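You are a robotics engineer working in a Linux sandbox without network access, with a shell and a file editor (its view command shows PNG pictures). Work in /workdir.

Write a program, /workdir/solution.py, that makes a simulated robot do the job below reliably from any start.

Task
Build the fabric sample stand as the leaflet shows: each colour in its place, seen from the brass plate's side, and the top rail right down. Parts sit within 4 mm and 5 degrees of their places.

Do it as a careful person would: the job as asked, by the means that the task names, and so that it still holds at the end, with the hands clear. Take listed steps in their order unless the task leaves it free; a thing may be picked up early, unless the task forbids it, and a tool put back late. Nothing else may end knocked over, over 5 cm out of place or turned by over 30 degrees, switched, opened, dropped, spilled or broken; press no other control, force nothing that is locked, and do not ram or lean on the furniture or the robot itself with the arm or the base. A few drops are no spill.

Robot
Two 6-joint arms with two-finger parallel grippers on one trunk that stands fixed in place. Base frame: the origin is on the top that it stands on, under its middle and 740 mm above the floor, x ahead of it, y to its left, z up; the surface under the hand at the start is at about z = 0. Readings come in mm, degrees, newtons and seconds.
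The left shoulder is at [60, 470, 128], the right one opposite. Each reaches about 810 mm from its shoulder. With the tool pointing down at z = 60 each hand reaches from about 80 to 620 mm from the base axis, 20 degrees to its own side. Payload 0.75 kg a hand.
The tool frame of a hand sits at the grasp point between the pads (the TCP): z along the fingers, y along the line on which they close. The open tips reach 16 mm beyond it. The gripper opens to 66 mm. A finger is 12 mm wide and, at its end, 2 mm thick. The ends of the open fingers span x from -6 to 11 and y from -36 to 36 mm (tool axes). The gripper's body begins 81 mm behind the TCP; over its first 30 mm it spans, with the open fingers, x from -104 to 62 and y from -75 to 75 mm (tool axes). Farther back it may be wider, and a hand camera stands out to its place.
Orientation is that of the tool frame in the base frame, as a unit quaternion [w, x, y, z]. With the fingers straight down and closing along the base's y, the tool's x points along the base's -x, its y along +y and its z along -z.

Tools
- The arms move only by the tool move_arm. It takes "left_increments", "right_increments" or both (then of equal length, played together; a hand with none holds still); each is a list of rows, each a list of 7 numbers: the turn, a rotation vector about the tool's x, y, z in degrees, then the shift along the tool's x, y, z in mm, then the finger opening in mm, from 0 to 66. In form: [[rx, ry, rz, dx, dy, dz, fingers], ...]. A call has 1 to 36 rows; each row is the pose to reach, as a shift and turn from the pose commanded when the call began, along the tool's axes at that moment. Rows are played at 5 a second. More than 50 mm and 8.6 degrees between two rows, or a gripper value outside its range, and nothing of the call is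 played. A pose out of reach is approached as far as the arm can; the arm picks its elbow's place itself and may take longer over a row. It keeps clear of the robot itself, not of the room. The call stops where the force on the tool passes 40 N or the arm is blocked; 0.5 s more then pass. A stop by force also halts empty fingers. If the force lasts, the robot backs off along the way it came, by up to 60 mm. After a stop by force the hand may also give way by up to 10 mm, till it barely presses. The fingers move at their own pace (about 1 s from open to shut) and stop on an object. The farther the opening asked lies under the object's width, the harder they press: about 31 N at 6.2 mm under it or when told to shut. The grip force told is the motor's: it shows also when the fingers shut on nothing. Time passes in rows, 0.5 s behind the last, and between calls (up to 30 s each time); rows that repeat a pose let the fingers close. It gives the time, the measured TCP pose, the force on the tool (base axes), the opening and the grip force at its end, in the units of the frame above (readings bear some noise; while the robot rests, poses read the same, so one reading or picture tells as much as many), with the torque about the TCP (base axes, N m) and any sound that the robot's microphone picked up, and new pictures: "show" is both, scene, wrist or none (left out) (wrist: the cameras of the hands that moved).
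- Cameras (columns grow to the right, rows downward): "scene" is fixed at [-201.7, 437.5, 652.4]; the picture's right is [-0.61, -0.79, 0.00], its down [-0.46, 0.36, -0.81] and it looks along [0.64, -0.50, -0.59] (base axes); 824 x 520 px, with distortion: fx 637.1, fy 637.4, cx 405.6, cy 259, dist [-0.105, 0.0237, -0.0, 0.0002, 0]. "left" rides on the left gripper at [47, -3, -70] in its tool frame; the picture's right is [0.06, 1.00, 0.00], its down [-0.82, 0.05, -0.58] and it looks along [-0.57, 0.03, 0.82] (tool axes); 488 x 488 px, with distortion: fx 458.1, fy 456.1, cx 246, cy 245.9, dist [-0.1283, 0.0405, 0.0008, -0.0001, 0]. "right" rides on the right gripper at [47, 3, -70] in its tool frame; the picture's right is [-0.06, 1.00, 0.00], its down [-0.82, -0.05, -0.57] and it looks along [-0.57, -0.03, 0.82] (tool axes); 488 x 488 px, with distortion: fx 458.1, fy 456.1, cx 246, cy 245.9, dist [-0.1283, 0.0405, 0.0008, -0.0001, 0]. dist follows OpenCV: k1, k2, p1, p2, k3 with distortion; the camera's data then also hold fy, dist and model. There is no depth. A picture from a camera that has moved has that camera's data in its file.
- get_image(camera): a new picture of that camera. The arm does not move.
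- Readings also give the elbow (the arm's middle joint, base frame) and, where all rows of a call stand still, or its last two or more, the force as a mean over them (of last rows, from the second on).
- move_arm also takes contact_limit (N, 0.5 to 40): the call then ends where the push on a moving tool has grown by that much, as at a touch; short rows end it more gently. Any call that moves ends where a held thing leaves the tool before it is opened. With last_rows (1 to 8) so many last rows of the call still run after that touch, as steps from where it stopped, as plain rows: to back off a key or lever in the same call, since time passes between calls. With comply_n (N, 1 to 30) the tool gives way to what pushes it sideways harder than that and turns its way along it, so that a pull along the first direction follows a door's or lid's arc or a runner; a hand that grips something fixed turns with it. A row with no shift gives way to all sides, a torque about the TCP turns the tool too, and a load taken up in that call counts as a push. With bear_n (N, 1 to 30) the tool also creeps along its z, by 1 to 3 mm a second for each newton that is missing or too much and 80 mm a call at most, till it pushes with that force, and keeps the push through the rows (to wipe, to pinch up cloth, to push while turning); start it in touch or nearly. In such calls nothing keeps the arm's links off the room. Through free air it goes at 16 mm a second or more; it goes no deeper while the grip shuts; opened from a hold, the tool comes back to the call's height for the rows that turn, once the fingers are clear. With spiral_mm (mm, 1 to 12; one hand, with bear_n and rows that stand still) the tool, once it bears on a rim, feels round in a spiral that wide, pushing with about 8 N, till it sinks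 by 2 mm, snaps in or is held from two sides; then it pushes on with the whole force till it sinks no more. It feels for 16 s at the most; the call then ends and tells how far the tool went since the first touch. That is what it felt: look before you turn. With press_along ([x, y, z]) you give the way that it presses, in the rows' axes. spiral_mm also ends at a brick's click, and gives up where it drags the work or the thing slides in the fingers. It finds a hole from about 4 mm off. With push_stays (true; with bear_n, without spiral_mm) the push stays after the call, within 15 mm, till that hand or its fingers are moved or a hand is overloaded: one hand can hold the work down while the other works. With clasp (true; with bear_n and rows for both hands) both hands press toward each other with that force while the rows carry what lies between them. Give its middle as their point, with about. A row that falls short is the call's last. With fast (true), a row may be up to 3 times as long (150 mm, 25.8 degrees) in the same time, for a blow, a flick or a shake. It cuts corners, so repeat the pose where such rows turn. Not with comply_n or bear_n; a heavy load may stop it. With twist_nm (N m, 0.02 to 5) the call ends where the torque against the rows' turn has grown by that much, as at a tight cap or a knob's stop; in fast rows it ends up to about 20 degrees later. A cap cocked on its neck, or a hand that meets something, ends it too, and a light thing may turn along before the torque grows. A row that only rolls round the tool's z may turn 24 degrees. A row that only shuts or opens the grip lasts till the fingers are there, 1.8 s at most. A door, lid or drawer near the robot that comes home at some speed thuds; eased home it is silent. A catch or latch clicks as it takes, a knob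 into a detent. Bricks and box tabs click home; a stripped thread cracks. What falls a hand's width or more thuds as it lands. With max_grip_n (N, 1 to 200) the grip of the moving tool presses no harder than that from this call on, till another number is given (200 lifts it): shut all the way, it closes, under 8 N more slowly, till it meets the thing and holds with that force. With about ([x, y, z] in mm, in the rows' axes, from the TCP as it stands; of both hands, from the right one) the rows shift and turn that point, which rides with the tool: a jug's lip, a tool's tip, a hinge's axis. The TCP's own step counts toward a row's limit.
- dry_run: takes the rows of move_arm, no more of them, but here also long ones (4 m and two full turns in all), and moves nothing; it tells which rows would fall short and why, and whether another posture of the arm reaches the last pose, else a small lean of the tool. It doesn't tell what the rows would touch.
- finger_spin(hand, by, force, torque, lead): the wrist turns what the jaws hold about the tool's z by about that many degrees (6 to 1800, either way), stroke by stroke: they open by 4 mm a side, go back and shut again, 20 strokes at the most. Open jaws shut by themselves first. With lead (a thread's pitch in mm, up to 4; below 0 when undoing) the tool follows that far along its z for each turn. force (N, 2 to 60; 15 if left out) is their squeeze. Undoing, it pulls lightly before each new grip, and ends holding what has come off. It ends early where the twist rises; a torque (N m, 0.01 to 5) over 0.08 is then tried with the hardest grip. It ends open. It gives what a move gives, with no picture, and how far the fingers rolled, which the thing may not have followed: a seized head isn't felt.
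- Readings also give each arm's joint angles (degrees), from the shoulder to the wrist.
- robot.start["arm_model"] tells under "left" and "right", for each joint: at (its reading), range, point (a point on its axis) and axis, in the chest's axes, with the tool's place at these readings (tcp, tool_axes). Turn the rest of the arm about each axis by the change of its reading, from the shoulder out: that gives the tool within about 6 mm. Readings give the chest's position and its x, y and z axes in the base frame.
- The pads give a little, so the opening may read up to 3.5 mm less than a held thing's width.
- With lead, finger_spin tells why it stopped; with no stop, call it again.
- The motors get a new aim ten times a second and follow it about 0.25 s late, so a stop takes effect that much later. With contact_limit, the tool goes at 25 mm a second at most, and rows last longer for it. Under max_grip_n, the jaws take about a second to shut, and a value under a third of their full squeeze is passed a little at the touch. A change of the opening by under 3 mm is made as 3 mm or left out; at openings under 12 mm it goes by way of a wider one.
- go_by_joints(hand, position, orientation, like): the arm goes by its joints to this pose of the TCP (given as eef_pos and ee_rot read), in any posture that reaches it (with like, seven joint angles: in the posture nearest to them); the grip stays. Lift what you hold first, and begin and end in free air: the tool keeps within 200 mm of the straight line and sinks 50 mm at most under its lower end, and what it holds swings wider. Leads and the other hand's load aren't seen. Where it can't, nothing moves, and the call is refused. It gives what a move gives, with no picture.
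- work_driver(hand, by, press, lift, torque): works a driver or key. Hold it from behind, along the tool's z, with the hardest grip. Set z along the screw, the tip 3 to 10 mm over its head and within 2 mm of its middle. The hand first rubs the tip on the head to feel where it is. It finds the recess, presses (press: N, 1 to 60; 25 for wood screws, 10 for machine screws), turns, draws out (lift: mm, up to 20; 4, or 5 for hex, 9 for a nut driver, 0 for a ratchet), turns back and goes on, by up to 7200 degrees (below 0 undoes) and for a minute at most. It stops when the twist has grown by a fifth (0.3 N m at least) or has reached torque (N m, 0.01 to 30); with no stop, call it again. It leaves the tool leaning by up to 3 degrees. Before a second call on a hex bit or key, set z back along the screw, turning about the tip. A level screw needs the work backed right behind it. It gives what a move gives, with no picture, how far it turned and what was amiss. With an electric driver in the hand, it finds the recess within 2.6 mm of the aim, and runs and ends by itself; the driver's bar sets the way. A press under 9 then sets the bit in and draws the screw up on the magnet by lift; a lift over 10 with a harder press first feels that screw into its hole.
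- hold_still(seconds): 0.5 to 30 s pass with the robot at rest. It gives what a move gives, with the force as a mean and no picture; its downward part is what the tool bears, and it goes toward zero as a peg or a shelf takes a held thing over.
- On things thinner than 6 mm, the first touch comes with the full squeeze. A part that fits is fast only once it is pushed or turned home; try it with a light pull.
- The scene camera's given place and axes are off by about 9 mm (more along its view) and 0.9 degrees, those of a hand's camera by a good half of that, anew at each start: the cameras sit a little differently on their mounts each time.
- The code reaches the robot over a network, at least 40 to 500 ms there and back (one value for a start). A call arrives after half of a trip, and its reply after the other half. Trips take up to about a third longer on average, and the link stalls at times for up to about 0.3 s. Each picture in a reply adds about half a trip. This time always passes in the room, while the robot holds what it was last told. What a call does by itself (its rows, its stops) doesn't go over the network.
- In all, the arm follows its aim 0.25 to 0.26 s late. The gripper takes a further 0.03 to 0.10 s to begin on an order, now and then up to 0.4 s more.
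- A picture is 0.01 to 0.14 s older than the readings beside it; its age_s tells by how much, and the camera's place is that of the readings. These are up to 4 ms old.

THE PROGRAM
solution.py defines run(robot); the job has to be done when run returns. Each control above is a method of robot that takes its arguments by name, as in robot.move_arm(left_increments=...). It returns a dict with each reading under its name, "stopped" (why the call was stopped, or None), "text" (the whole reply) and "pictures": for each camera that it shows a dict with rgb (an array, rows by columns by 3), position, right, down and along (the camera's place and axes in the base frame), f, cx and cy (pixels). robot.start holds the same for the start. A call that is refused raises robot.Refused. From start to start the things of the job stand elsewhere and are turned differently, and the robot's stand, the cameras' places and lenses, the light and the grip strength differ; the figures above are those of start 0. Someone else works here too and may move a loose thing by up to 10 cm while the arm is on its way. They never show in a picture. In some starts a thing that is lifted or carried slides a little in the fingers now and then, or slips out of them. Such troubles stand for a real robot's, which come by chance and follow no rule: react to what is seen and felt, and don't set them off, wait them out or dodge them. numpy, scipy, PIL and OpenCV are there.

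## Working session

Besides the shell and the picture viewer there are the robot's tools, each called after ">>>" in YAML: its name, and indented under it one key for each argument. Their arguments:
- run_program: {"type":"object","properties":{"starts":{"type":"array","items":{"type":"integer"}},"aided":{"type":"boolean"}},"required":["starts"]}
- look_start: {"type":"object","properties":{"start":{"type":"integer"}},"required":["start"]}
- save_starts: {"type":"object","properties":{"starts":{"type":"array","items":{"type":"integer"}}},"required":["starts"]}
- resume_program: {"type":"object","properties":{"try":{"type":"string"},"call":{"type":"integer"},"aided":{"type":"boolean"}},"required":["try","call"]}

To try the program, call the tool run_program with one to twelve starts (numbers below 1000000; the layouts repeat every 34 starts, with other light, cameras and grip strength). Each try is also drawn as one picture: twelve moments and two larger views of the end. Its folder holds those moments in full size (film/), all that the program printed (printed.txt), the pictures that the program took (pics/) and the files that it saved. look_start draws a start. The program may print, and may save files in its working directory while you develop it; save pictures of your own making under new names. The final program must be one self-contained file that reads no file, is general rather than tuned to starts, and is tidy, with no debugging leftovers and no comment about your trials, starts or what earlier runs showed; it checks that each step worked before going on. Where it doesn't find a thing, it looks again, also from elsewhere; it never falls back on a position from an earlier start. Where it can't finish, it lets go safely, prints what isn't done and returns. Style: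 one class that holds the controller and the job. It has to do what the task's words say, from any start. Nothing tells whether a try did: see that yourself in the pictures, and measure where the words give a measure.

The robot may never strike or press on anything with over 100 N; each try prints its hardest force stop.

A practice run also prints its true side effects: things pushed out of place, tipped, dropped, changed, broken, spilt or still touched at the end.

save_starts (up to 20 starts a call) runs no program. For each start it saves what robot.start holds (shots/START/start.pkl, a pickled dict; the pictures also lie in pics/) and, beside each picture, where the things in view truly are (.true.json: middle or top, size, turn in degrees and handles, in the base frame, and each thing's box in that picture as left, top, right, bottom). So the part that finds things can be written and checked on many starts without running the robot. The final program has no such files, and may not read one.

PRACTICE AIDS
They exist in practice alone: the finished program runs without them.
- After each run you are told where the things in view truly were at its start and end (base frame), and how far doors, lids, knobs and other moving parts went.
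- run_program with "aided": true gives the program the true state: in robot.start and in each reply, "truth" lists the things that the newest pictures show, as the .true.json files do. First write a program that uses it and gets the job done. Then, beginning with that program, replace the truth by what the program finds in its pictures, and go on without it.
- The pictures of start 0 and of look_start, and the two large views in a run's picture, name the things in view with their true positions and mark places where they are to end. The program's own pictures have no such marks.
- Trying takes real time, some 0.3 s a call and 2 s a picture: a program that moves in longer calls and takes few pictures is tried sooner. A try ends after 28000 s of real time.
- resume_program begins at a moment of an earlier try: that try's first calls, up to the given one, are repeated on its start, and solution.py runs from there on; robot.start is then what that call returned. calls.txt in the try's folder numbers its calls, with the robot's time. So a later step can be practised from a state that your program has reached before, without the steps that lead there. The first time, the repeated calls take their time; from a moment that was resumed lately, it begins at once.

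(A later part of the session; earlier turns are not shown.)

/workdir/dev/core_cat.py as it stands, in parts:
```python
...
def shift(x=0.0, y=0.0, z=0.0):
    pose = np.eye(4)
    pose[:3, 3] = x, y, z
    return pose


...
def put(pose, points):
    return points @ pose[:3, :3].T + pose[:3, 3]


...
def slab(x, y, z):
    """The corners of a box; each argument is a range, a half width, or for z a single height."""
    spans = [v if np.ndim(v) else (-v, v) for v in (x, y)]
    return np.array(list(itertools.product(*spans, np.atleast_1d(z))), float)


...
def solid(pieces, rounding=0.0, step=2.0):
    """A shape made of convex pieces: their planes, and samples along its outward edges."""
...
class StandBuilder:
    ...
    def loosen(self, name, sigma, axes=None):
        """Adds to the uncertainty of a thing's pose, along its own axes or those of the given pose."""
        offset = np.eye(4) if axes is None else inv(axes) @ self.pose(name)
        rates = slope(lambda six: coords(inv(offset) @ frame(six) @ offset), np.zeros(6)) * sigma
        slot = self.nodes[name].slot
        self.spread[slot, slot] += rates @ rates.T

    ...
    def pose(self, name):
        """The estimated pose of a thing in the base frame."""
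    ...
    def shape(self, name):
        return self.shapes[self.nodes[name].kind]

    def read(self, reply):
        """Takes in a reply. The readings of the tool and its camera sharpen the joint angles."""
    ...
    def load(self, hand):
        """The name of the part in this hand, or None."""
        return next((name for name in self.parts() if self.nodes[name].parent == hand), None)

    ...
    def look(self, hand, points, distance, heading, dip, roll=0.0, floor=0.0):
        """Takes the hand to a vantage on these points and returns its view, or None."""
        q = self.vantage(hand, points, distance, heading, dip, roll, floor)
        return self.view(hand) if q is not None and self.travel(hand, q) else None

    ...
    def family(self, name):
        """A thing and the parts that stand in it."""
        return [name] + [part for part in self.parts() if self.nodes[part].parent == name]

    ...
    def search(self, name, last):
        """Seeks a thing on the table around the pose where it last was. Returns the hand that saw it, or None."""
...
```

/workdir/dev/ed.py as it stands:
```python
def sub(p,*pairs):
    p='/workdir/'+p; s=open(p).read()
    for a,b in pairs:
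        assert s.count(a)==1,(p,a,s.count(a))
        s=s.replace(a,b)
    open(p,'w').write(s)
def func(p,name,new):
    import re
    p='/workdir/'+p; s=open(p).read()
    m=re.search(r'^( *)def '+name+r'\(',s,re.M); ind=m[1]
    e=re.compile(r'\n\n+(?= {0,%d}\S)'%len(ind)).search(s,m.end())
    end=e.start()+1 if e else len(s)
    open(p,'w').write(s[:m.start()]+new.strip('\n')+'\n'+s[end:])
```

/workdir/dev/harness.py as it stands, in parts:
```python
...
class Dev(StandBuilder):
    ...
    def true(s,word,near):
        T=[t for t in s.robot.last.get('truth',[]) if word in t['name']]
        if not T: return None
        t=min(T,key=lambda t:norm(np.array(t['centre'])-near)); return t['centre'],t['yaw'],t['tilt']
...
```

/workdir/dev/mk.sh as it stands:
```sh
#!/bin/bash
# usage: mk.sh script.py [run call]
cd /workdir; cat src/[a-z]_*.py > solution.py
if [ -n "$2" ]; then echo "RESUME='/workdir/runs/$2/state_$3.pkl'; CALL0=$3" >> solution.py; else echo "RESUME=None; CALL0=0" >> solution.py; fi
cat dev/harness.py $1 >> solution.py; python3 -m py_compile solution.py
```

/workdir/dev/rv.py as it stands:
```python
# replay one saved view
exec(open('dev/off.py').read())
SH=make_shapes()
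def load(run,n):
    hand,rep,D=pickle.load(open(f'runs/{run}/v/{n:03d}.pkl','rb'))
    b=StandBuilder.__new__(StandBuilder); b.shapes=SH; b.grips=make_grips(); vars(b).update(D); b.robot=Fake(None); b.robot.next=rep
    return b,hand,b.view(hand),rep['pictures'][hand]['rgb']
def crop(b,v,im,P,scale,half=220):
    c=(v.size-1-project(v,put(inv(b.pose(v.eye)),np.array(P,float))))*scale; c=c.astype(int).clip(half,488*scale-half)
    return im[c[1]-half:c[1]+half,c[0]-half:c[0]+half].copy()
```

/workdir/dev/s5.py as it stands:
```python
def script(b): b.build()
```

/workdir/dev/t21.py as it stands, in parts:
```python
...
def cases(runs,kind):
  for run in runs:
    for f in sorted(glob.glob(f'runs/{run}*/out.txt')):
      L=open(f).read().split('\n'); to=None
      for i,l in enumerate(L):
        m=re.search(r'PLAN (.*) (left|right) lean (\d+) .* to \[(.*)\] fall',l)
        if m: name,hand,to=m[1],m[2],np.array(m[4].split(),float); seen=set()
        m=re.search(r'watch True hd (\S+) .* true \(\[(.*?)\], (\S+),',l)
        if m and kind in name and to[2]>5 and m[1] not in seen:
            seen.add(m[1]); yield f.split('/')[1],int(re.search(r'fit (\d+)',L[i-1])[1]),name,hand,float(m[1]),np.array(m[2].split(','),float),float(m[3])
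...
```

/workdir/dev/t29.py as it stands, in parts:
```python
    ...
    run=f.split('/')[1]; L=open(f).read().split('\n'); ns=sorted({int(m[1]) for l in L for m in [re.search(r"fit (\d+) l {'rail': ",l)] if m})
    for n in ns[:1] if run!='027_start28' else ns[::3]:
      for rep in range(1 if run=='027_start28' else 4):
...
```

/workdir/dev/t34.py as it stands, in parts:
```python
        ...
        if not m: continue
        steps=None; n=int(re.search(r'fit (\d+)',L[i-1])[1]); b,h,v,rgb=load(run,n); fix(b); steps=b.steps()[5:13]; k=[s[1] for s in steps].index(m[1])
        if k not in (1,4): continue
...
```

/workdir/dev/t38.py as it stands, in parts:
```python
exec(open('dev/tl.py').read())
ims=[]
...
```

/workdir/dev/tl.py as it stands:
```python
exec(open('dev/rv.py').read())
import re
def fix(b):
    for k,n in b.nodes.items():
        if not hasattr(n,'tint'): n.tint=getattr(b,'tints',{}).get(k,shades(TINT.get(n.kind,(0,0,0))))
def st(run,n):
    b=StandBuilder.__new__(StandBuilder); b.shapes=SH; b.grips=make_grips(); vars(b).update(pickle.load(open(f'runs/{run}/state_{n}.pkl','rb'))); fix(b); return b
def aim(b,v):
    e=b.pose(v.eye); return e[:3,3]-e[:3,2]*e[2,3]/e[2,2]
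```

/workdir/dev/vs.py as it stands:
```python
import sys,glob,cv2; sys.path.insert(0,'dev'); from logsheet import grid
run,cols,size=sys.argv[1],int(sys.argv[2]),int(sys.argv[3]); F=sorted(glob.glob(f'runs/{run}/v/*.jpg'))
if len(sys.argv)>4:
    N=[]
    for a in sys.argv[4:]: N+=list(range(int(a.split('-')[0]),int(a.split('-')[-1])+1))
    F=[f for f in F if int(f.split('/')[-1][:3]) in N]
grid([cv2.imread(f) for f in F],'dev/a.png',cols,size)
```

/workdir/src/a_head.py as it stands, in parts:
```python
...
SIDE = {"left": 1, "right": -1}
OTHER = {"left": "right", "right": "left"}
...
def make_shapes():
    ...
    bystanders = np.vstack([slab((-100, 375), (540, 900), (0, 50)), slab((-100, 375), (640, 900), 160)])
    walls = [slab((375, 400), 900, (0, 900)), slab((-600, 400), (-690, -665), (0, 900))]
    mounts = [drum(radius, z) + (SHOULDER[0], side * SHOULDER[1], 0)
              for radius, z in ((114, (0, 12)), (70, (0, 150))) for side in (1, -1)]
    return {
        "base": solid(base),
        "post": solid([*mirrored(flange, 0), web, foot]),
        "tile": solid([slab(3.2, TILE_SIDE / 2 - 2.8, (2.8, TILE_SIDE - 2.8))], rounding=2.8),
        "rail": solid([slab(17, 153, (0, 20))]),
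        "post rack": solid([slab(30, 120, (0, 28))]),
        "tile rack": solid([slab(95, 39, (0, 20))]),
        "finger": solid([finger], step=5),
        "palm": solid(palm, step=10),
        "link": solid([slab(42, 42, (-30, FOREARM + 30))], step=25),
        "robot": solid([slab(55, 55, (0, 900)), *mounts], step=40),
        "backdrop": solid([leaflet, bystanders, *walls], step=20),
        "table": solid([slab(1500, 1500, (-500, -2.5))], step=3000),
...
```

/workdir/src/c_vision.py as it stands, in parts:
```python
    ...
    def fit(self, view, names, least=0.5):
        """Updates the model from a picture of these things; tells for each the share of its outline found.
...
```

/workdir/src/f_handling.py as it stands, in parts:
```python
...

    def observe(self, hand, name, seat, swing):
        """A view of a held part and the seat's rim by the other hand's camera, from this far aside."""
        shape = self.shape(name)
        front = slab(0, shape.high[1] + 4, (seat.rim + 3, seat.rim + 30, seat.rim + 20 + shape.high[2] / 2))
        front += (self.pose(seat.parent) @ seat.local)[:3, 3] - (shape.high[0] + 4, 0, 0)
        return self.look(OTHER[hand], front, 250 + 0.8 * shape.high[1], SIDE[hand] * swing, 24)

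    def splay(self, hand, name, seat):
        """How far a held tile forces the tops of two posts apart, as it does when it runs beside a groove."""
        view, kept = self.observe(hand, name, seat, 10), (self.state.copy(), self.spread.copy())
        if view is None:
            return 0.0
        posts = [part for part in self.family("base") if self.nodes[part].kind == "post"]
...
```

View /workdir/dev/a.png

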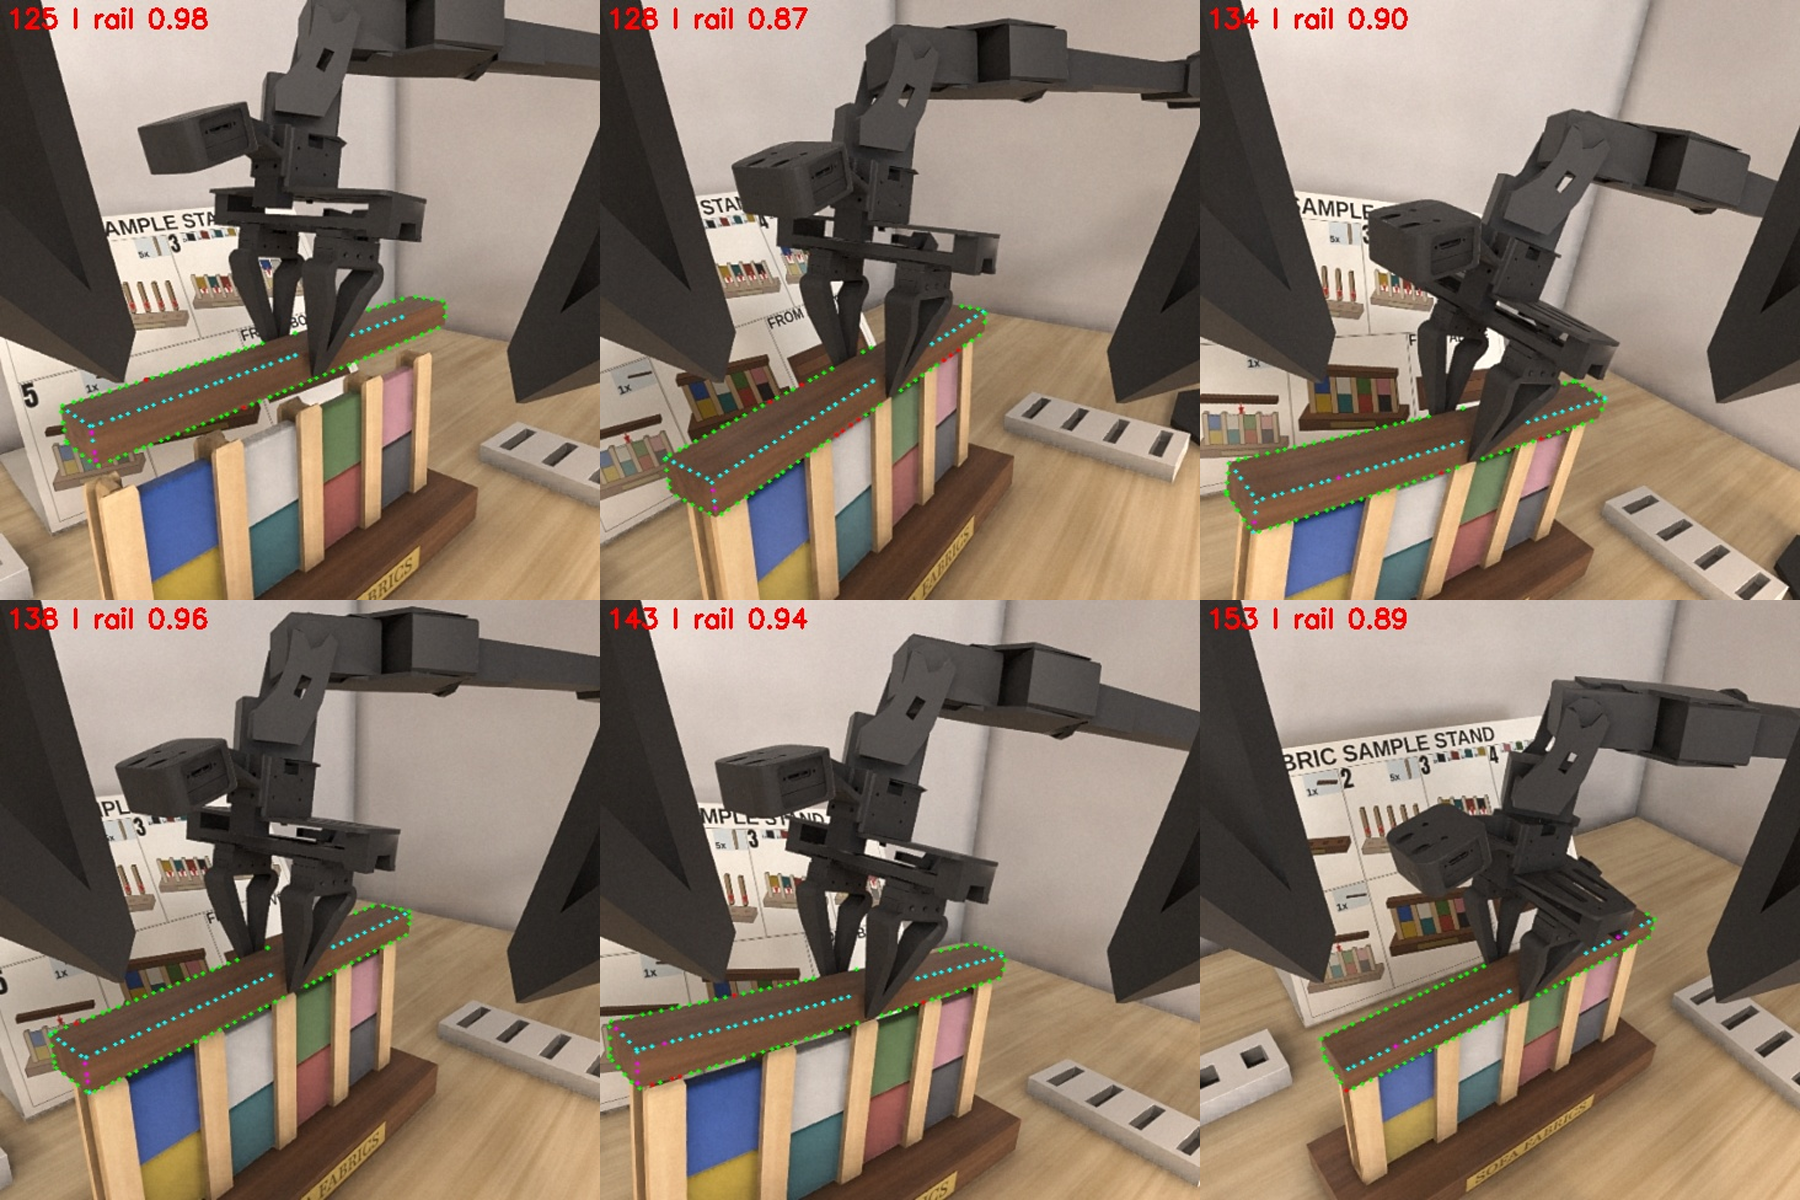

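```bash
cd /workdir && python3 dev/bias.py 019 022 024 027_start2[79] 027_start3 028 031 | cut -c1-330
```

```text
('post', 'left', '+0') 21 first [ 0.7 -0.1] [1.3 0.5] last [-0.3 -0.3] [0.9 0.5] | x [ 0.2 -0.1 -0.3 -0.3  0.7  0.2  0.6 -0.2  0.1  0.  -1.9 -0.9  0.6  0.2  0.6 -0.  -1.7 -2.4 -1.5  0.2  0.1]
('post', 'left', '+1') 20 first [-0.2 -0.3] [1.  0.4] last [-0.1 -0.2] [0.6 0.3] | x [ 0.3  0.3 -0.3  0.2 -0.2  0.5  0.4 -0.2 -0.1  0.4 -0.2 -0.4 -1.8 -0.3  0.1  0.6 -0.2 -1.7 -0.2 -0.3]
('post', 'left', '+2') 14 first [-0.4 -0.5] [0.6 0.5] last [-0.2 -0.5] [0.7 0.4] | x [-0.5 -1.1 -0.1  0.1  0.2  0.2  0.1 -2.  -1.3  0.3  0.2  0.4  0.4  0.3]
('post', 'left', '+3') 2 first [-0.6 -0.4] [0.7 0.2] last [-0.2 -0. ] [0.1 0.4] | x [-0.3 -0.1]
('post', 'left', '-1') 18 first [1.3 0. ] [0.5 0.2] last [0.2 0. ] [0.5 0.3] | x [ 0.7  0.8 -0.3 -0.2  0.4  0.7  1.1  0.4 -0.4  0.2  0.5  0.8 -0.4  0.8  0.2 -0.8 -0.  -0.1]
('post', 'left', '-2') 15 first [ 1.2 -0.1] [0.9 0.4] last [-0.1 -0.1] [0.8 0.3] | x [-0.1 -1.1 -1.   0.5  0.9 -1.   0.  -1.1  0.3 -0.9  0.4  0.5  0.8 -1.2  0.6]
('post', 'right', '-2') 1 first [-1.2 -0.5] [0. 0.] last [-0.9  0.3] [0. 0.] | x [-0.9]
('post', 'right', '-3') 2 first [-0.9 -0.3] [0.1 0.3] last [-1.1  0.3] [0.5 0.2] | x [-0.6 -1.5]
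('rail', 'right', '+0') 18 first [ 1.5 -2.2] [1.3 1.7] last [ 1.3 -2.2] [0.9 1.7] | x [ 3.3  2.2  1.4  0.9 -1.1  0.7  0.5  0.7  0.9  1.   1.   1.2  1.1  2.2  2.2  1.7  1.6  1.2]
('rail', 'right', '+1') 2 first [ 1.1 -1.5] [0.6 0.7] last [ 0.6 -1.3] [0.7 0.6] | x [ 1.3 -0.1]
('rail', 'right', '-1') 2 first [-0.8 -0.5] [0.  0.4] last [-0.3 -1.3] [0.1 0. ] | x [-0.4 -0.2]
('tile', 'left', '+0') 19 first [1.8 0.2] [0.9 0.8] last [0.6 0.2] [1.  1.4] | x [ 0.7  0.4  1.9  0.2  3.2  1.3  1.1  0.9  2.4 -0.3 -0.8  0.2 -0.2 -0.6  0.1  0.6  0.7 -0.3  0. ]
('tile', 'left', '+1') 10 first [0.9 0.2] [1.  0.7] last [-0.1 -0. ] [0.9 0.7] | x [-0.5  0.2  1.2 -0.2 -1.   0.4  0.6 -2.2  0.2  0.8]
('tile', 'left', '+2') 11 first [0.9 0.3] [0.7 0.7] last [0.2 0. ] [0.6 0.7] | x [ 0.7 -0.6  0.2  0.8  0.7 -0.9  0.  -0.   1.   0.1  0.2]
('tile', 'left', '-1') 3 first [ 1.1 -0.5] [0.6 0.2] last [ 0.1 -0.6] [0.6 0.3] | x [ 1.  -0.3 -0.3]
('tile', 'right', '+0') 17 first [ 0.3 -1. ] [1.5 0.9] last [ 0.1 -0.8] [1.  0.7] | x [ 0.8 -0.7  0.6  2.   1.   1.6  0.1 -1.1 -0.3 -0.9 -0.2  0.9  0.5 -1.4 -1.4  0.   0.5]
('tile', 'right', '+1') 12 first [-0.2 -0.7] [1.  0.8] last [-0.6 -0.5] [0.9 0.8] | x [-1.2 -0.6  0.6  1.1 -0.4 -1.6 -0.  -0.4 -2.4 -1.6 -0.5  0.2]
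('tile', 'right', '+2') 12 first [ 1.1 -1.4] [1.  0.8] last [ 0.2 -1. ] [1.  0.9] | x [ 0.8 -1.6 -0.3  0.5  1.6  1.9 -0.8  0.2 -1.2  0.4  0.5  0.4]
('tile', 'right', '-1') 16 first [ 0. -1.] [0.9 0.8] last [-0.1 -0.9] [1.  0.7] | x [-0.3 -1.4  1.1  0.6  1.8 -0.3 -1.3  0.7  1.   0.1 -1.6 -2.  -0.7 -0.3  0.8  0.3]
('tile', 'right', '-2') 13 first [ 0. -1.] [1.4 0.8] last [-0.1 -1.1] [1.1 0.8] | x [ 1.4  1.4  1.4 -0.2 -0.2 -0.6 -0.6  0.1  1.1 -1.2 -2.4 -0.4 -0.8]
```

```bash
cd /workdir && cat dev/off.py; python3 - <<'EOF'
import json,glob
seen={}
for f in glob.glob('shots/0/pics/*.true.json'):
    for t in json.load(open(f)) if isinstance(json.load(open(f)),list) else json.load(open(f)).get('things',[]):
        seen[t['name']]=t
for k,v in seen.items():
    if any(w in k for w in('rail','post','base','tile')): print(v)
EOF
cat > dev/t39.py <<'EOF'
exec(open('dev/tl.py').read())
V=[]
for f in sorted(glob.glob('runs/02[2-8]_*/out.txt')+glob.glob('runs/031_*/out.txt')):
    run=f.split('/')[1]; L=open(f).read().split('\n'); on=False; got=0
    if run=='027_start28': continue
    for i,l in enumerate(L):
        m=re.search(r'PLAN (.*) (left|right) lean (\d+) .* to \[(.*)\] fall',l)
        if m: on=m[1]=='rail'; to=np.array(m[4].split(),float); hand=m[2]
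        m=re.search(r'watch True hd (\S+) rel .* true \(\[(.*?)\], (\S+),',l)
        if on and m and got<4:
            n=int(re.search(r'fit (\d+)',L[i-1])[1]); got+=1
            V.append((run,n,hand,np.array(m[2].split(','),float)-(round((to[0]-285)/50)*50+285,round(to[1]/50)*50,0),int(m[1])))
print(len(V))
variants={'sharp':solid([slab(17,153,(0,20))])}
for r in (0.6,1.2,2): 
    variants[f'r{r}']=solid([slab(17-r,153-r,(r,20-r))],rounding=r)
variants['short']=solid([slab(17,152.3,(0,20))])
variants['thin']=solid([slab(16.7,152.7,(0.3,19.7))])
R={k:[] for k in variants}
for run,n,hand,tr,hd in V:
    b,h,v,rgb=load(run,n); fix(b)
    b.loosen(h+' posture',(1,1,1,.15,.15,.15)); b.fit(v,b.family('base')); keep=b.state.copy(),b.spread.copy()
    for k,s in variants.items():
        b.shapes=dict(SH,rail=s); b.state,b.spread=keep[0].copy(),keep[1].copy()
        b.loosen('rail',(3,3,3,1,1,1),b.pose('rail')@shift(z=10)); sh=b.fit(v,['rail'])['rail']
        e=put(inv(b.pose('base'))@b.pose('rail'),np.array([0,0,10.]))-tr; R[k].append((*e,sh))
    b.shapes=SH
    print(run,n,hd,np.array(R['sharp'][-1]),np.array(R['r1.2'][-1]))
for k,v in R.items(): v=np.array(v); print(k,v.mean(0),v.std(0))
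EOF
python3 dev/t39.py
```

```text
import sys,pickle,time,glob,json
sys.path.insert(0,'dev'); from logsheet import grid as sheet
src=''.join(open(f).read() for f in sorted(glob.glob('src/[a-z]_*.py')))
exec(compile(src,'core','exec'),globals()); open('dev/core_cat.py','w').write(src)
np.set_printoptions(suppress=True,linewidth=200,precision=2)
class Fake:
    def __init__(s,start): s.start=start; s.next=None
    def move_arm(s,**kw): return s.next
    def set(s,q,r,gap={}):
        s.next=dict(r)
        for h in SIDE:
            m=forward(h,q[h]); s.next.update({h+'_eef_pos':m[:3,3],h+'_ee_rot':np.roll(Rotation.from_matrix(m[:3,:3]).as_quat(),1),h+'_joint angles':np.insert(q[h],2,0),h+'_opening':gap.get(h,66)})
def draw(b,view,names,rgb,scale=1,text=''):
    im=cv2.resize(rgb[:,:,::-1],None,fx=scale,fy=scale,interpolation=cv2.INTER_CUBIC)
    s=b.outline(view,names)
    if len(s.owner):
        _,px,n,_=b.linearise(view,s); t,f=b.edges_near(view,px,n,2); g=f&(norm(t-px,axis=1)<1)
        for p,k,r in zip(px,g,s.rim): cv2.circle(im,tuple(int(v) for v in ((p+.5)*scale-.5)*16),18,((0,255,0) if r else (255,255,0)) if k else ((0,0,255) if r else (255,0,255)),-1,cv2.LINE_AA,4)
    im=im[::-1,::-1].copy(); cv2.putText(im,text,(5,22),0,0.7,(0,0,255),2); return im
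def wire(b,view,bodies,rgb,scale=2,gamma=0.6):
    im=cv2.resize((255*(rgb[:,:,::-1]/255.)**gamma).astype(np.uint8),None,fx=scale,fy=scale,interpolation=cv2.INTER_CUBIC)
    for sh,pose in bodies:
        P=np.vstack([sh.points+sh.along*k*sh.step/4 for k in(-2,-1,0,1)]); P=put(inv(b.pose(view.eye))@pose,P); P=P[P[:,2]>5]
        for p in project(view,P): cv2.circle(im,tuple(int(v) for v in ((p+.5)*scale-.5)*16),10,(0,255,0),-1,cv2.LINE_AA,4)
    return im[::-1,::-1].copy()
{'name': 'grooved post', 'centre': [507.0, 79.0, 81.0], 'size': [20.0, 22.0, 146.0], 'yaw': -115.0, 'tilt': 0, 'foot_top_z': [8.0, 154.0]}
{'name': 'fabric tile', 'centre': [329.0, 201.0, 34.0], 'size': [57.0, 12.0, 57.0], 'yaw': -105.0, 'tilt': 0, 'foot_top_z': [6.0, 63.0]}
{'name': 'top rail', 'centre': [468.0, -137.0, 10.0], 'size': [306.0, 34.0, 20.0], 'yaw': 85.0, 'tilt': 0, 'foot_top_z': [0.0, 20.0]}
{'name': 'sample stand base', 'centre': [335.0, -100.0, 17.0], 'size': [340.0, 100.0, 34.0], 'yaw': -90.0, 'tilt': 0, 'foot_top_z': [0.0, 34.0]}
{'name': 'tile holder', 'centre': [352.0, 195.0, 10.0], 'size': [78.0, 190.0, 20.0], 'yaw': -105.0, 'tilt': 0, 'foot_top_z': [0.0, 20.0], 'box': [-8, -8, 130, 110]}
56
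022_start17 133 -45 [ 1.76 -1.15 -1.12  0.  ] [ 1.76 -1.15 -1.12  0.  ]
022_start17 135 -45 [ 2.9  -7.24 -2.82  0.  ] [ 2.9  -7.24 -2.82  0.  ]
022_start17 136 -58 [ 2.97 -2.07 -0.66  0.86] [-0.26  0.68  1.67  0.85]
022_start17 137 -58 [ 3.93 -4.51 -1.36  0.97] [ 1.51 -2.2   0.15  0.94]
024_start20 116 -46 [-1.58  0.35  0.82  0.58] [-2.99  0.52  1.31  0.88]
024_start20 118 -46 [-1.41 -1.18  0.45  0.93] [-2.96 -0.18  1.17  0.98]
024_start20 119 -58 [-0.69 -0.42  0.31  0.99] [-3.17  2.22  2.09  0.99]
024_start20 120 -58 [-0.65 -1.09  0.93  1.  ] [-3.43  1.76  2.95  0.99]
024_start23 115 -39 [ 1.59 -1.72 -0.09  0.99] [-1.68  0.23  1.77  0.97]
024_start23 117 -39 [ 0.52 -1.1  -0.11  1.  ] [-2.33  0.82  1.7   1.  ]
024_start23 118 -58 [ 0.5  -1.11  0.05  0.93] [-2.34  1.76  2.06  0.99]
024_start23 119 -58 [ 1.21 -1.4  -0.08  0.97] [-1.71  1.47  2.09  1.  ]
024_start24 118 -38 [ 2.22 -1.08 -1.01  0.99] [-0.97 -0.14  0.81  0.97]
024_start24 120 -38 [ 1.87 -0.74 -0.46  0.96] [-0.21 -0.1   0.86  0.96]
024_start24 121 -58 [ 1.9  -1.23 -0.36  1.  ] [-0.79  1.45  1.6   0.91]
024_start24 122 -58 [ 1.77 -1.53  0.3   1.  ] [-1.05  1.26  2.38  1.  ]
024_start25 119 -41 [ 0.44 -0.95  0.53  0.99] [-0.89 -0.05  0.98  0.97]
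024_start25 121 -41 [ 0.63 -0.98  0.74  0.89] [-0.94 -0.17  1.35  0.92]
024_start25 122 -58 [ 1.67 -1.9   0.03  0.93] [-0.88  0.59  1.87  1.  ]
024_start25 123 -58 [ 0.62 -0.8   0.46  0.99] [-1.7   1.68  2.11  0.91]
027_start27 147 -61 [ 1.14 -2.14  0.15  0.95] [-1.9   0.57  2.15  0.97]
027_start27 149 -61 [ 0.57 -1.69  0.42  0.97] [-1.72  0.5   2.13  0.97]
027_start27 150 -58 [ 1.33 -2.05 -0.74  0.99] [-1.78  0.92  1.43  0.99]
027_start27 151 -58 [ 0.64 -1.87 -0.28  0.99] [-1.88  0.69  1.45  0.95]
027_start29 125 -47 [ 1.22 -2.4  -0.72  0.95] [-1.52 -1.33  0.8   0.96]
027_start29 127 -47 [ 0.09 -1.4   0.15  0.98] [-2.24 -0.46  1.61  0.98]
027_start29 128 -58 [-0.75 -1.92  0.52  0.99] [-3.34  0.77  2.34  0.99]
027_start29 129 -58 [-0.14 -1.98  0.05  0.95] [-2.46  0.44  1.68  0.99]
027_start31 126 -45 [ 2.05 -2.36 -0.83  1.  ] [-1.06 -0.42  1.45  0.99]
027_start31 128 -45 [ 1.08 -2.06 -1.11  1.  ] [-1.27 -0.51  0.72  0.89]
027_start31 129 -58 [-0.1  -1.1  -0.36  0.92] [-3.23  2.11  1.89  0.85]
027_start31 130 -58 [ 1.   -1.96  0.43  0.99] [-1.64  0.71  2.33  0.96]
027_start33 127 -41 [ 2.16 -1.9  -0.53  0.95] [-0.   -0.8   0.39  0.94]
027_start33 129 -41 [ 1.28 -0.55  0.12  0.93] [-0.46  0.33  0.9   0.91]
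027_start33 130 -58 [ 0.46 -0.83  0.87  0.96] [-1.76  1.57  2.36  0.95]
027_start33 131 -58 [ 0.3  -0.65  1.4   0.93] [-1.57  1.35  2.66  0.97]
028_start28 2 -52 [   0.94 -102.03    2.28    0.11] [  0.19 -97.68   2.42   0.05]
028_start28 4 -52 [ 1.62 -1.89 -0.22  0.97] [-0.61  0.21  0.84  0.97]
028_start28 5 -58 [ 1.26 -1.97  0.38  1.  ] [-2.18  1.32  3.02  1.  ]
028_start28 6 -58 [ 1.01 -1.52  0.48  1.  ] [-1.76  1.28  2.59  1.  ]
031_start30 120 -41 [ 1.58 -1.55 -0.35  1.  ] [-0.49 -0.38  0.43  1.  ]
031_start30 122 -41 [ 0.56 -0.33  0.5   0.96] [-0.97  0.75  1.13  0.9 ]
031_start30 123 -58 [ 1.18 -1.58  0.01  0.99] [-1.44  1.12  1.9   0.99]
031_start30 124 -58 [ 1.59 -1.75 -0.54  1.  ] [-0.87  0.87  1.25  1.  ]
031_start35 140 -55 [ 0.14 -1.73 -0.1   0.98] [-2.81  0.6   1.74  1.  ]
031_start35 142 -55 [-0.72 -1.19 -0.11  0.98] [-2.59  0.35  1.05  1.  ]
031_start35 143 -58 [-0.68 -1.25 -0.44  0.99] [-3.46  1.65  1.55  0.9 ]
031_start35 144 -58 [-0.83 -0.87  0.22  0.95] [-3.11  1.56  1.83  0.95]
031_start44 127 -51 [-0.83 -0.23  0.98  0.9 ] [-1.08  0.23  0.96  0.89]
031_start44 129 -51 [-1.23  0.61  1.45  0.99] [-2.31  1.6   1.67  0.99]
031_start44 130 -58 [-0.68 -0.52  0.98  0.92] [-2.88  1.82  2.47  0.97]
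031_start44 131 -58 [ 0.04 -1.5   0.58  0.9 ] [-2.23  0.84  2.17  0.97]
031_start46 125 -45 [ 1.78 -2.09 -0.05  0.96] [-0.28 -0.61  0.92  0.99]
031_start46 127 -45 [ 0.88 -2.   -0.41  0.94] [-0.8  -0.55  0.47  0.93]
031_start46 128 -58 [ 1.57 -2.21 -0.66  0.88] [-1.37  0.87  1.53  0.89]
031_start46 129 -58 [ 1.89 -3.03 -0.83  1.  ] [-0.9  -0.1   1.18  0.99]
sharp [ 0.81 -3.35  0.    0.91] [ 1.15 13.35  0.79  0.22]
r0.6 [-0.35 -2.36  0.75  0.9 ] [ 1.12 13.35  0.8   0.22]
r1.2 [-1.46 -1.33  1.47  0.91] [ 1.26 13.06  0.95  0.22]
r2 [-2.99 -0.08  2.47  0.89] [ 1.53 13.08  1.29  0.23]
short [ 0.63 -2.67  0.12  0.9 ] [ 1.14 12.59  0.78  0.21]
thin [-1.86 -1.03  1.78  0.9 ] [ 1.3  12.62  0.98  0.21]
```

```bash
cd /workdir && python3 - <<'EOF'
exec(open('dev/ed.py').read())
sub('src/a_head.py',('"rail": solid([slab(17, 153, (0, 20))]),','"rail": solid([slab(16.5, 152.5, (0.5, 19.5))], rounding=0.5),'))
func('src/f_handling.py','observe','''
    def observe(self, hand, name, seat, swing):
        """A view of a held part and the seat's rim by the other hand's camera, from this far aside.

        From the front, where the trunk leaves little room, it covers only the near end of a long part.
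        """
        high = self.shape(name).high
        half = min(high[1], 40 + 2 * swing)
        front = slab(0, half + 4, (seat.rim + 3, seat.rim + 30, seat.rim + 20 + high[2] / 2))
        front += (self.pose(seat.parent) @ seat.local)[:3, 3] - (high[0] + 4, SIDE[hand] * (high[1] - half), 0)
        return self.look(OTHER[hand], front, 250 + 0.8 * half, SIDE[hand] * swing, 24)
''')
EOF
grep MARK runs/031_start46/out.txt | tail -3; grep MARK runs/031_start35/out.txt | tail -3; ls runs/031_start46/*.pkl; tail -3 runs/031_start46/calls.txt; grep -c dry_run runs/031_start46/calls.txt
```

```text
[521 t1270 c136] MARK right tile 0
[565 t1398 c149] MARK left tile 1
[696 t1663 c178] MARK rail
[626 t1442 c161] MARK right tile 0
[659 t1528 c167] MARK left tile 1
[691 t1604 c174] MARK rail
runs/031_start46/moves.pkl
runs/031_start46/state_119.pkl
runs/031_start46/state_152.pkl
runs/031_start46/state_189.pkl
runs/031_start46/state_217.pkl
runs/031_start46/state_283.pkl
runs/031_start46/state_320.pkl
runs/031_start46/state_355.pkl
runs/031_start46/state_384.pkl
runs/031_start46/state_421.pkl
runs/031_start46/state_466.pkl
runs/031_start46/state_50.pkl
runs/031_start46/state_521.pkl
runs/031_start46/state_565.pkl
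runs/031_start46/state_696.pkl
runs/031_start46/state_84.pkl
697 1670.0 s move_arm
698 1676.5 s move_arm
699 1678.0 s move_arm
59
```

```bash
cd /workdir && dev/mk.sh dev/s5.py 031_start46 565
```

```text
(no output)
```

>>> resume_program:
  try: "031_start46"
  call: 565
  aided: true

```text
start 46: the program ran to its end; ended at 1499 s after 37 calls; force stops 0; side effects: none; picture: runs/032_start46/film.png
truly, at the start (base frame, mm): grooved post middle [509.0, 314.0, 81.0], turned -90.0 degrees; grooved post middle [509.0, 266.0, 81.0], turned -90.0 degrees; grooved post middle [510.0, 218.0, 81.0], turned -90.0 degrees; grooved post middle [510.0, 170.0, 81.0], turned -90.0 degrees; grooved post middle [510.0, 122.0, 81.0], turned -90.0 degrees; fabric tile middle [213.0, -347.0, 34.0], turned -95.0 degrees; fabric tile middle [300.0, 248.0, 34.0], turned -100.0 degrees; fabric tile middle [205.0, 265.0, 34.0], turned -100.0 degrees; fabric tile middle [308.0, -355.0, 34.0], turned -95.0 degrees; fabric tile middle [347.0, 239.0, 34.0], turned -100.0 degrees; fabric tile middle [260.0, -351.0, 34.0], turned -95.0 degrees; fabric tile middle [165.0, -342.0, 34.0], turned -95.0 degrees; fabric tile middle [252.0, 256.0, 34.0], turned -100.0 degrees; top rail middle [451.0, -236.0, 10.0], turned -100.0 degrees; tile holder middle [237.0, -349.0, 10.0], turned -95.0 degrees; tile holder middle [276.0, 252.0, 10.0], turned -100.0 degrees
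truly, at the end (base frame, mm): grooved post middle [335.0, -186.0, 85.0], turned -90.0 degrees; grooved post middle [335.0, -118.0, 85.0], turned -90.0 degrees; grooved post middle [335.0, -50.0, 85.0], turned -89.0 degrees; grooved post middle [335.0, 18.0, 85.0], turned -90.0 degrees; grooved post middle [335.0, 86.0, 85.0], turned -90.0 degrees; fabric tile middle [335.0, 53.0, 62.0], turned -91.0 degrees; fabric tile middle [335.0, -16.0, 62.0], turned -90.0 degrees; fabric tile middle [335.0, -84.0, 62.0], turned -90.0 degrees; fabric tile middle [335.0, -152.0, 62.0], turned -90.0 degrees; fabric tile middle [335.0, 53.0, 119.0], turned -90.0 degrees; fabric tile middle [335.0, -16.0, 119.0], turned -90.0 degrees; fabric tile middle [335.0, -85.0, 119.0], turned -90.0 degrees; fabric tile middle [336.0, -152.0, 119.0], turned -90.0 degrees; top rail middle [335.0, -49.0, 159.0], turned -90.0 degrees; tile holder middle [236.0, -349.0, 10.0], turned -95.0 degrees; tile holder middle [276.0, 252.0, 10.0], turned -100.0 degrees
The stand is built.
```

```bash
cd /workdir; grep -v " fit " runs/032_start46/out.txt | cut -c1-230; python3 dev/vs.py 032_start46 3 600
```

```text
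[565 t1398 c0] STEPS [('the yellow tile', 'right tile 1'), ('the teal tile', 'left tile 2'), ('the red tile', 'left tile 0'), ('the black tile', 'right tile 3'), ('the blue tile', 'left tile 3'), ('the white tile', 'right tile 2')
[565 t1398 c2] PLAN rail right lean 10 [-0. -1.] to [336. -49. 148.  -0.  -0.   0.] fall 0.0
[569 t1409 c2]   trim 0 [1.2 0.1 0.8] [-0.  -0.  -0.1]
[570 t1411 c2]   trim 0 [-0.6 -0.7  0.7] [ 0.1 -0.1 -0.2]
[572 t1416 c2] TAKE rail True 33.5 [-0.   0.5 -0.2 -0.3  0.  -0. ]
[576 t1439 c5]   CENTRE [0. 0. 0. 0. 0. 0.]
[576 t1439 c6]   watch True hd -17 rel [ 1.5 -0.3 29.1 -0.6  0.6  0.2] slip [-0.1 -0.9 -0.2  0.   0.5  0.1] est [337.8 -49.3 187.4] [-0.6  0.6  0.3] true ([335.0, -49.0, 187.0], -90.0, 1)
[578 t1444 c6]   slid [-0.3 -0.2 12.6  0.   0.1 -0. ] [13.9, 19.7, 4.2] 33.5
[580 t1446 c6]   trim 2 [-0.8 -0.4  6.3 -0.6 -0.4  8.1] [ 0.4 -0.  -0. ]
[581 t1447 c6]   watch True hd -17 rel [-0.7 -0.4 15.9  0.3 -0.  -0. ] slip [-0.2 -0.6  0.3 -0.3  0.4  0.2] est [335.4 -49.5 174.3] [ 0.3 -0.   0. ] true ([333.0, -50.0, 174.0], -90.0, 1)
[583 t1454 c7]   watch True hd -58 rel [-1.6 -0.9 17.3  0.5  0.   0.1] slip [-0.2 -0.7  0.3 -0.2  0.5  0.2] est [334.5 -50.1 175.6] [0.5 0.  0.1] true ([333.0, -50.0, 175.0], -90.0, 1)
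[589 t1463 c7]   trim 6 [-2.4 -0.7  5.5 -0.7 -0.8  6.7] [ 0.2 -0.1 -0.4]
[590 t1464 c7]   watch True hd -58 rel [-1.5 -0.8 14.9  0.4 -0.1 -0.4] slip [-0.2 -0.8  0.3 -0.1  0.5  0.2] est [334.6 -50.  173.2] [ 0.3 -0.1 -0.3] true ([333.0, -50.0, 173.0], -90.0, 1)
[592 t1467 c7]   trim 2 [-0.4 -0.2  4.5 -0.6 -0.2  6.2] [ 0.4 -0.1  0. ]
[593 t1470 c7]   slid [ 0.4  0.4  3.4 -0.5  0.4  0. ] dip 11.4 [-0.01  1.15  0.07 -0.08 -0.19  0.  ] [-4.0, -5.6, -0.8]
[594 t1472 c7]   slid [ 1.   0.9  0.7 -0.7  0.4  0. ] dip 7.9 [-0.    0.3   0.02 -0.05 -0.19 -0.01] [2.2, 2.9, 9.4]
[595 t1474 c7]   slid [-0.4  0.5  0.8  0.4 -0.2 -0.1] [14.6, 18.1, 6.9] 33.5
[599 t1485 c9] CONFIRM rail True base est [336.7 -48.9 158.6] [-0.   0.5 -0.2] true ([335.0, -49.0, 159.0], -90.0, 0)
[599 t1485 c9] LEAVE rail True [ 0.5  0.3  0.2  0.   0.5 -0.2] est [336.7 -48.9 158.6] [-0.   0.5 -0.2] true ([335.0, -49.0, 159.0], -90.0, 0)
[599 t1485 c9] INSTALL rail True
[599 t1485 c9] MARK rail
```

```bash
cd /workdir && for f in runs/0{1[2-9],2,3}*_start*/out.txt; do n=$(grep -c "INSTALL.*True" $f); d=$(grep -c "DROP " $f); echo "$(basename $(dirname $f)) inst=$n deliberate=$d $(grep -h -E 'STOP |HEARD|RECOVER ' $f | cut -c1-110 | head -4 | tr '\n' '|')"; done | cut -c1-420; cat dev/slips.py
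```

```text
012_start0 inst=0 deliberate=0 
012_start3 inst=0 deliberate=0 
013_start3 inst=0 deliberate=0 
014_start3 inst=0 deliberate=0 
015_start3 inst=0 deliberate=0 
016_start0 inst=0 deliberate=0 
016_start21 inst=0 deliberate=0 
016_start22 inst=0 deliberate=0 
017_start0 inst=0 deliberate=0 
018_start1 inst=14 deliberate=0 
018_start2 inst=14 deliberate=0 
018_start4 inst=1 deliberate=0 [185 t466 c41] RECOVER post 3|
018_start5 inst=0 deliberate=0 [123 t315 c27] RECOVER post 4|
018_start6 inst=14 deliberate=0 
018_start7 inst=0 deliberate=0 [123 t359 c34] RECOVER post 4|
018_start8 inst=14 deliberate=0 
018_start9 inst=14 deliberate=0 
019_start10 inst=14 deliberate=0 
019_start11 inst=2 deliberate=0 [311 t687 c45] RECOVER post 2|
019_start12 inst=14 deliberate=0 
019_start13 inst=14 deliberate=0 
019_start14 inst=14 deliberate=0 
019_start4 inst=7 deliberate=0 [390 t912 c55] RECOVER left tile 0|
019_start5 inst=14 deliberate=0 
019_start7 inst=3 deliberate=0 [274 t705 c47] RECOVER post 1|
020_start11 inst=4 deliberate=0 
021_start7 inst=2 deliberate=0 
022_start15 inst=0 deliberate=1 [58 t195 c24] RECOVER post 4|
022_start16 inst=3 deliberate=1 [157 t406 c42] RECOVER post 1|
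022_start17 inst=14 deliberate=4 [402 t1057 c89] RECOVER right tile 2|[475 t1278 c122] RECOVER left tile 1|[519 t1404 c141] RECOVER rail|[560 t1521 c157] STOP stopped in row 5 (right hand): the force on the tool passed its limit at 40 N (the readi|
022_start18 inst=4 deliberate=1 [192 t595 c48] RECOVER post 0|
023_start18 inst=0 deliberate=0 [192 t595 c0] RECOVER post 0|[292 t1039 c157] RECOVER post 0|[373 t1364 c242] RECOVER post 0|[446 t1685 c318] RECOVER post 0|
024_start20 inst=14 deliberate=0 
024_start23 inst=14 deliberate=0 
024_start24 inst=14 deliberate=0 
024_start25 inst=14 deliberate=0 
024_start27 inst=6 deliberate=0 [286 t741 c69] RECOVER left tile 2|
024_start28 inst=5 deliberate=0 [237 t647 c62] RECOVER right tile 1|[262 t746 c91] STOP stopped in row 23 (right hand): the arm was blocked (upper arm on something outside); the |
025_start28 inst=6 deliberate=0 
026_start28 inst=7 deliberate=0 
027_start27 inst=14 deliberate=0 [499 t1362 c187] RECOVER rail|[529 t1508 c246] RECOVER rail|
027_start28 inst=14 deliberate=0 [307 t878 c128] HEARD heard: thud|[626 t1696 c225] RECOVER rail|
027_start29 inst=14 deliberate=0 
027_start30 inst=11 deliberate=0 [244 t683 c97] HEARD heard: thud|
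027_start31 inst=14 deliberate=0 
027_start33 inst=14 deliberate=0 
028_start28 inst=1 deliberate=0 
029_start30 inst=3 deliberate=0 [411 t1198 c2] RECOVER right tile 0|[452 t1362 c44] RECOVER right tile 0|
030_start30 inst=0 deliberate=0 
031_start30 inst=14 deliberate=0 
031_start35 inst=14 deliberate=0 
031_start44 inst=14 deliberate=0 [342 t854 c100] HEARD heard: thud|
031_start46 inst=14 deliberate=0 
032_start46 inst=1 deliberate=0 
import re,sys,glob,numpy as np
for f in sorted(sum([glob.glob(f'runs/{a}_*/out.txt') for a in sys.argv[1:]],[])):
    out=[]
    for l in open(f):
        m=re.search(r'TAKE (.*) True',l)
        if m: name=m[1]; prev=0; k=0; t0=int(re.search(r' t(\d+)',l)[1])
        m=re.search(r'watch True.* slip \[([^\]]*)\]',l)
        if m:
            s=np.array(m[1].split(),float); k+=1
            if abs(s[2]-prev)>3: out.append(f"{name} w{k} +{int(re.search(r' t(\d+)',l)[1])-t0}s {s[2]-prev:.0f}")
            prev=s[2]
    print(f.split('/')[1],'; '.join(out))
```

```bash
cd /workdir && grep -h -E "PLAN .*tile.* 34\. " runs/0{24,27,31}*/out.txt | sed -E 's/.*PLAN //' | awk '{print $NF, $4, $6}' | sort -n | uniq -c; grep -h -B3 -A2 "HEARD" runs/0{27,31}*/out.txt | cut -c1-150; grep -h -B40 HEARD runs/0{27,31}*/out.txt | grep PLAN
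```

```text
     10 44.0 right 0
      2 56.0 right 10
      2 60.0 left 10
      2 68.0 right 20
     11 72.0 left 30
      4 72.0 right 30
      1 76.0 left 30
      2 76.0 left 40
     13 76.0 right 40
      1 80.0 left 30
      7 80.0 left 40
[303 t860 c123]   slid [  1.2  -3.9 110.7   0.9   0.6   0.1] dip 9.1 [ 0.02  0.81  0.14  0.23 -0.57 -0.29] [-2.4, 3.1, 2.1]
[304 t863 c123]   slid [ 0.6 -1.3 80.3 -0.2  0.   0.3] [16.0, -21.3, 2.8] 10.8
[306 t875 c128]   SPLAY 79 1.0 [(335.0, -186.0), (335.0, -118.0), (335.0, -50.0), (335.0, 18.0), (335.0, 86.0)] est [334.6 -83.4 144.6] [-0.4 -0.  -0.
[307 t878 c128] HEARD heard: thud
[310 t887 c129] fit 80 r {'base': 0.93, 'right tile 1': 0.88, 'left tile 0': 1.0, 'left tile 2': 0.94, 'post 0': 0.12, 'post 1': 0.94, 'post 2': 0.94,
[310 t887 c129] CONFIRM left tile 0 True base est [334.7 -82.5  63. ] [-0.1 -0.  -0.4] true ([335.0, -84.0, 62.0], -89.0, 0)
--
[240 t667 c93]   slid [ -0.3   0.5 110.3  -0.9   1.    0.3] dip 7.7 [-0.02  0.68  0.08 -0.03 -0.06 -0.13] [0.4, 0.9, 4.1]
[241 t671 c93]   slid [ 0.5  1.1 76.7  0.2  0.  -0.1] [14.1, 18.5, 2.5] 10.9
[243 t681 c97]   SPLAY 63 0.6 [(335.0, -186.0), (335.0, -118.0), (335.0, -50.0), (335.0, 18.0), (335.0, 86.0)] est [330.5  52.9 139.6] [ 0.2 -0.1  0.2
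[244 t683 c97] HEARD heard: thud
[247 t692 c99] fit 64 l {'base': 0.89, 'right tile 1': 1.0, 'post 0': 0.84, 'post 1': 0.85, 'post 2': 0.92, 'post 3': 0.0, 'post 4': 0.0} [-0.5  0.   
[247 t692 c99] CONFIRM right tile 1 True base est [330.9  52.8  62.3] [-0.   0.1  0.2] true ([334.0, 53.0, 62.0], -90.0, 0)
--
[338 t839 c97]   slid [ -0.5  -0.8 110.9   0.7   1.1  -0. ] dip 7.3 [-0.01  0.68 -0.03  0.3  -0.14 -0.25] [-3.3, 3.5, 1.2]
[339 t843 c97]   slid [ 0.2 -2.7 85.7 -0.5  0.1  0.2] [11.1, -17.0, 2.9] 11.0
[341 t852 c100]   SPLAY 77 2.5 [(335.0, -236.0), (335.0, -168.0), (335.0, -101.0), (335.0, -32.0), (335.0, 36.0)] est [343.3 -67.3 149.3] [-0.7 -0.1  
[342 t854 c100] HEARD heard: thud
[345 t860 c101] fit 78 r {'base': 0.93, 'right tile 1': 1.0, 'left tile 2': 0.95, 'post 0': 0.97, 'post 1': 0.93, 'post 2': 0.86, 'post 3': 1.0, 'post
[345 t860 c101]   TINT 78 left tile 2 [-0.45 -1.51 -0.48] [ 0.07  0.09 -0.03] 0.13
[280 t790 c120] PLAN left tile 0 left lean 40 [0.  0.8] to [335. -83.  34.  -0.  -0.  -0.] fall 80.0
[214 t592 c89] PLAN right tile 1 right lean 40 [-0.  -0.8] to [331.  53.  34.  -0.  -0.   0.] fall 76.0
[310 t766 c94] PLAN left tile 2 left lean 40 [0.  0.8] to [344. -65.  34.   0.  -0.  -0.] fall 80.0
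```

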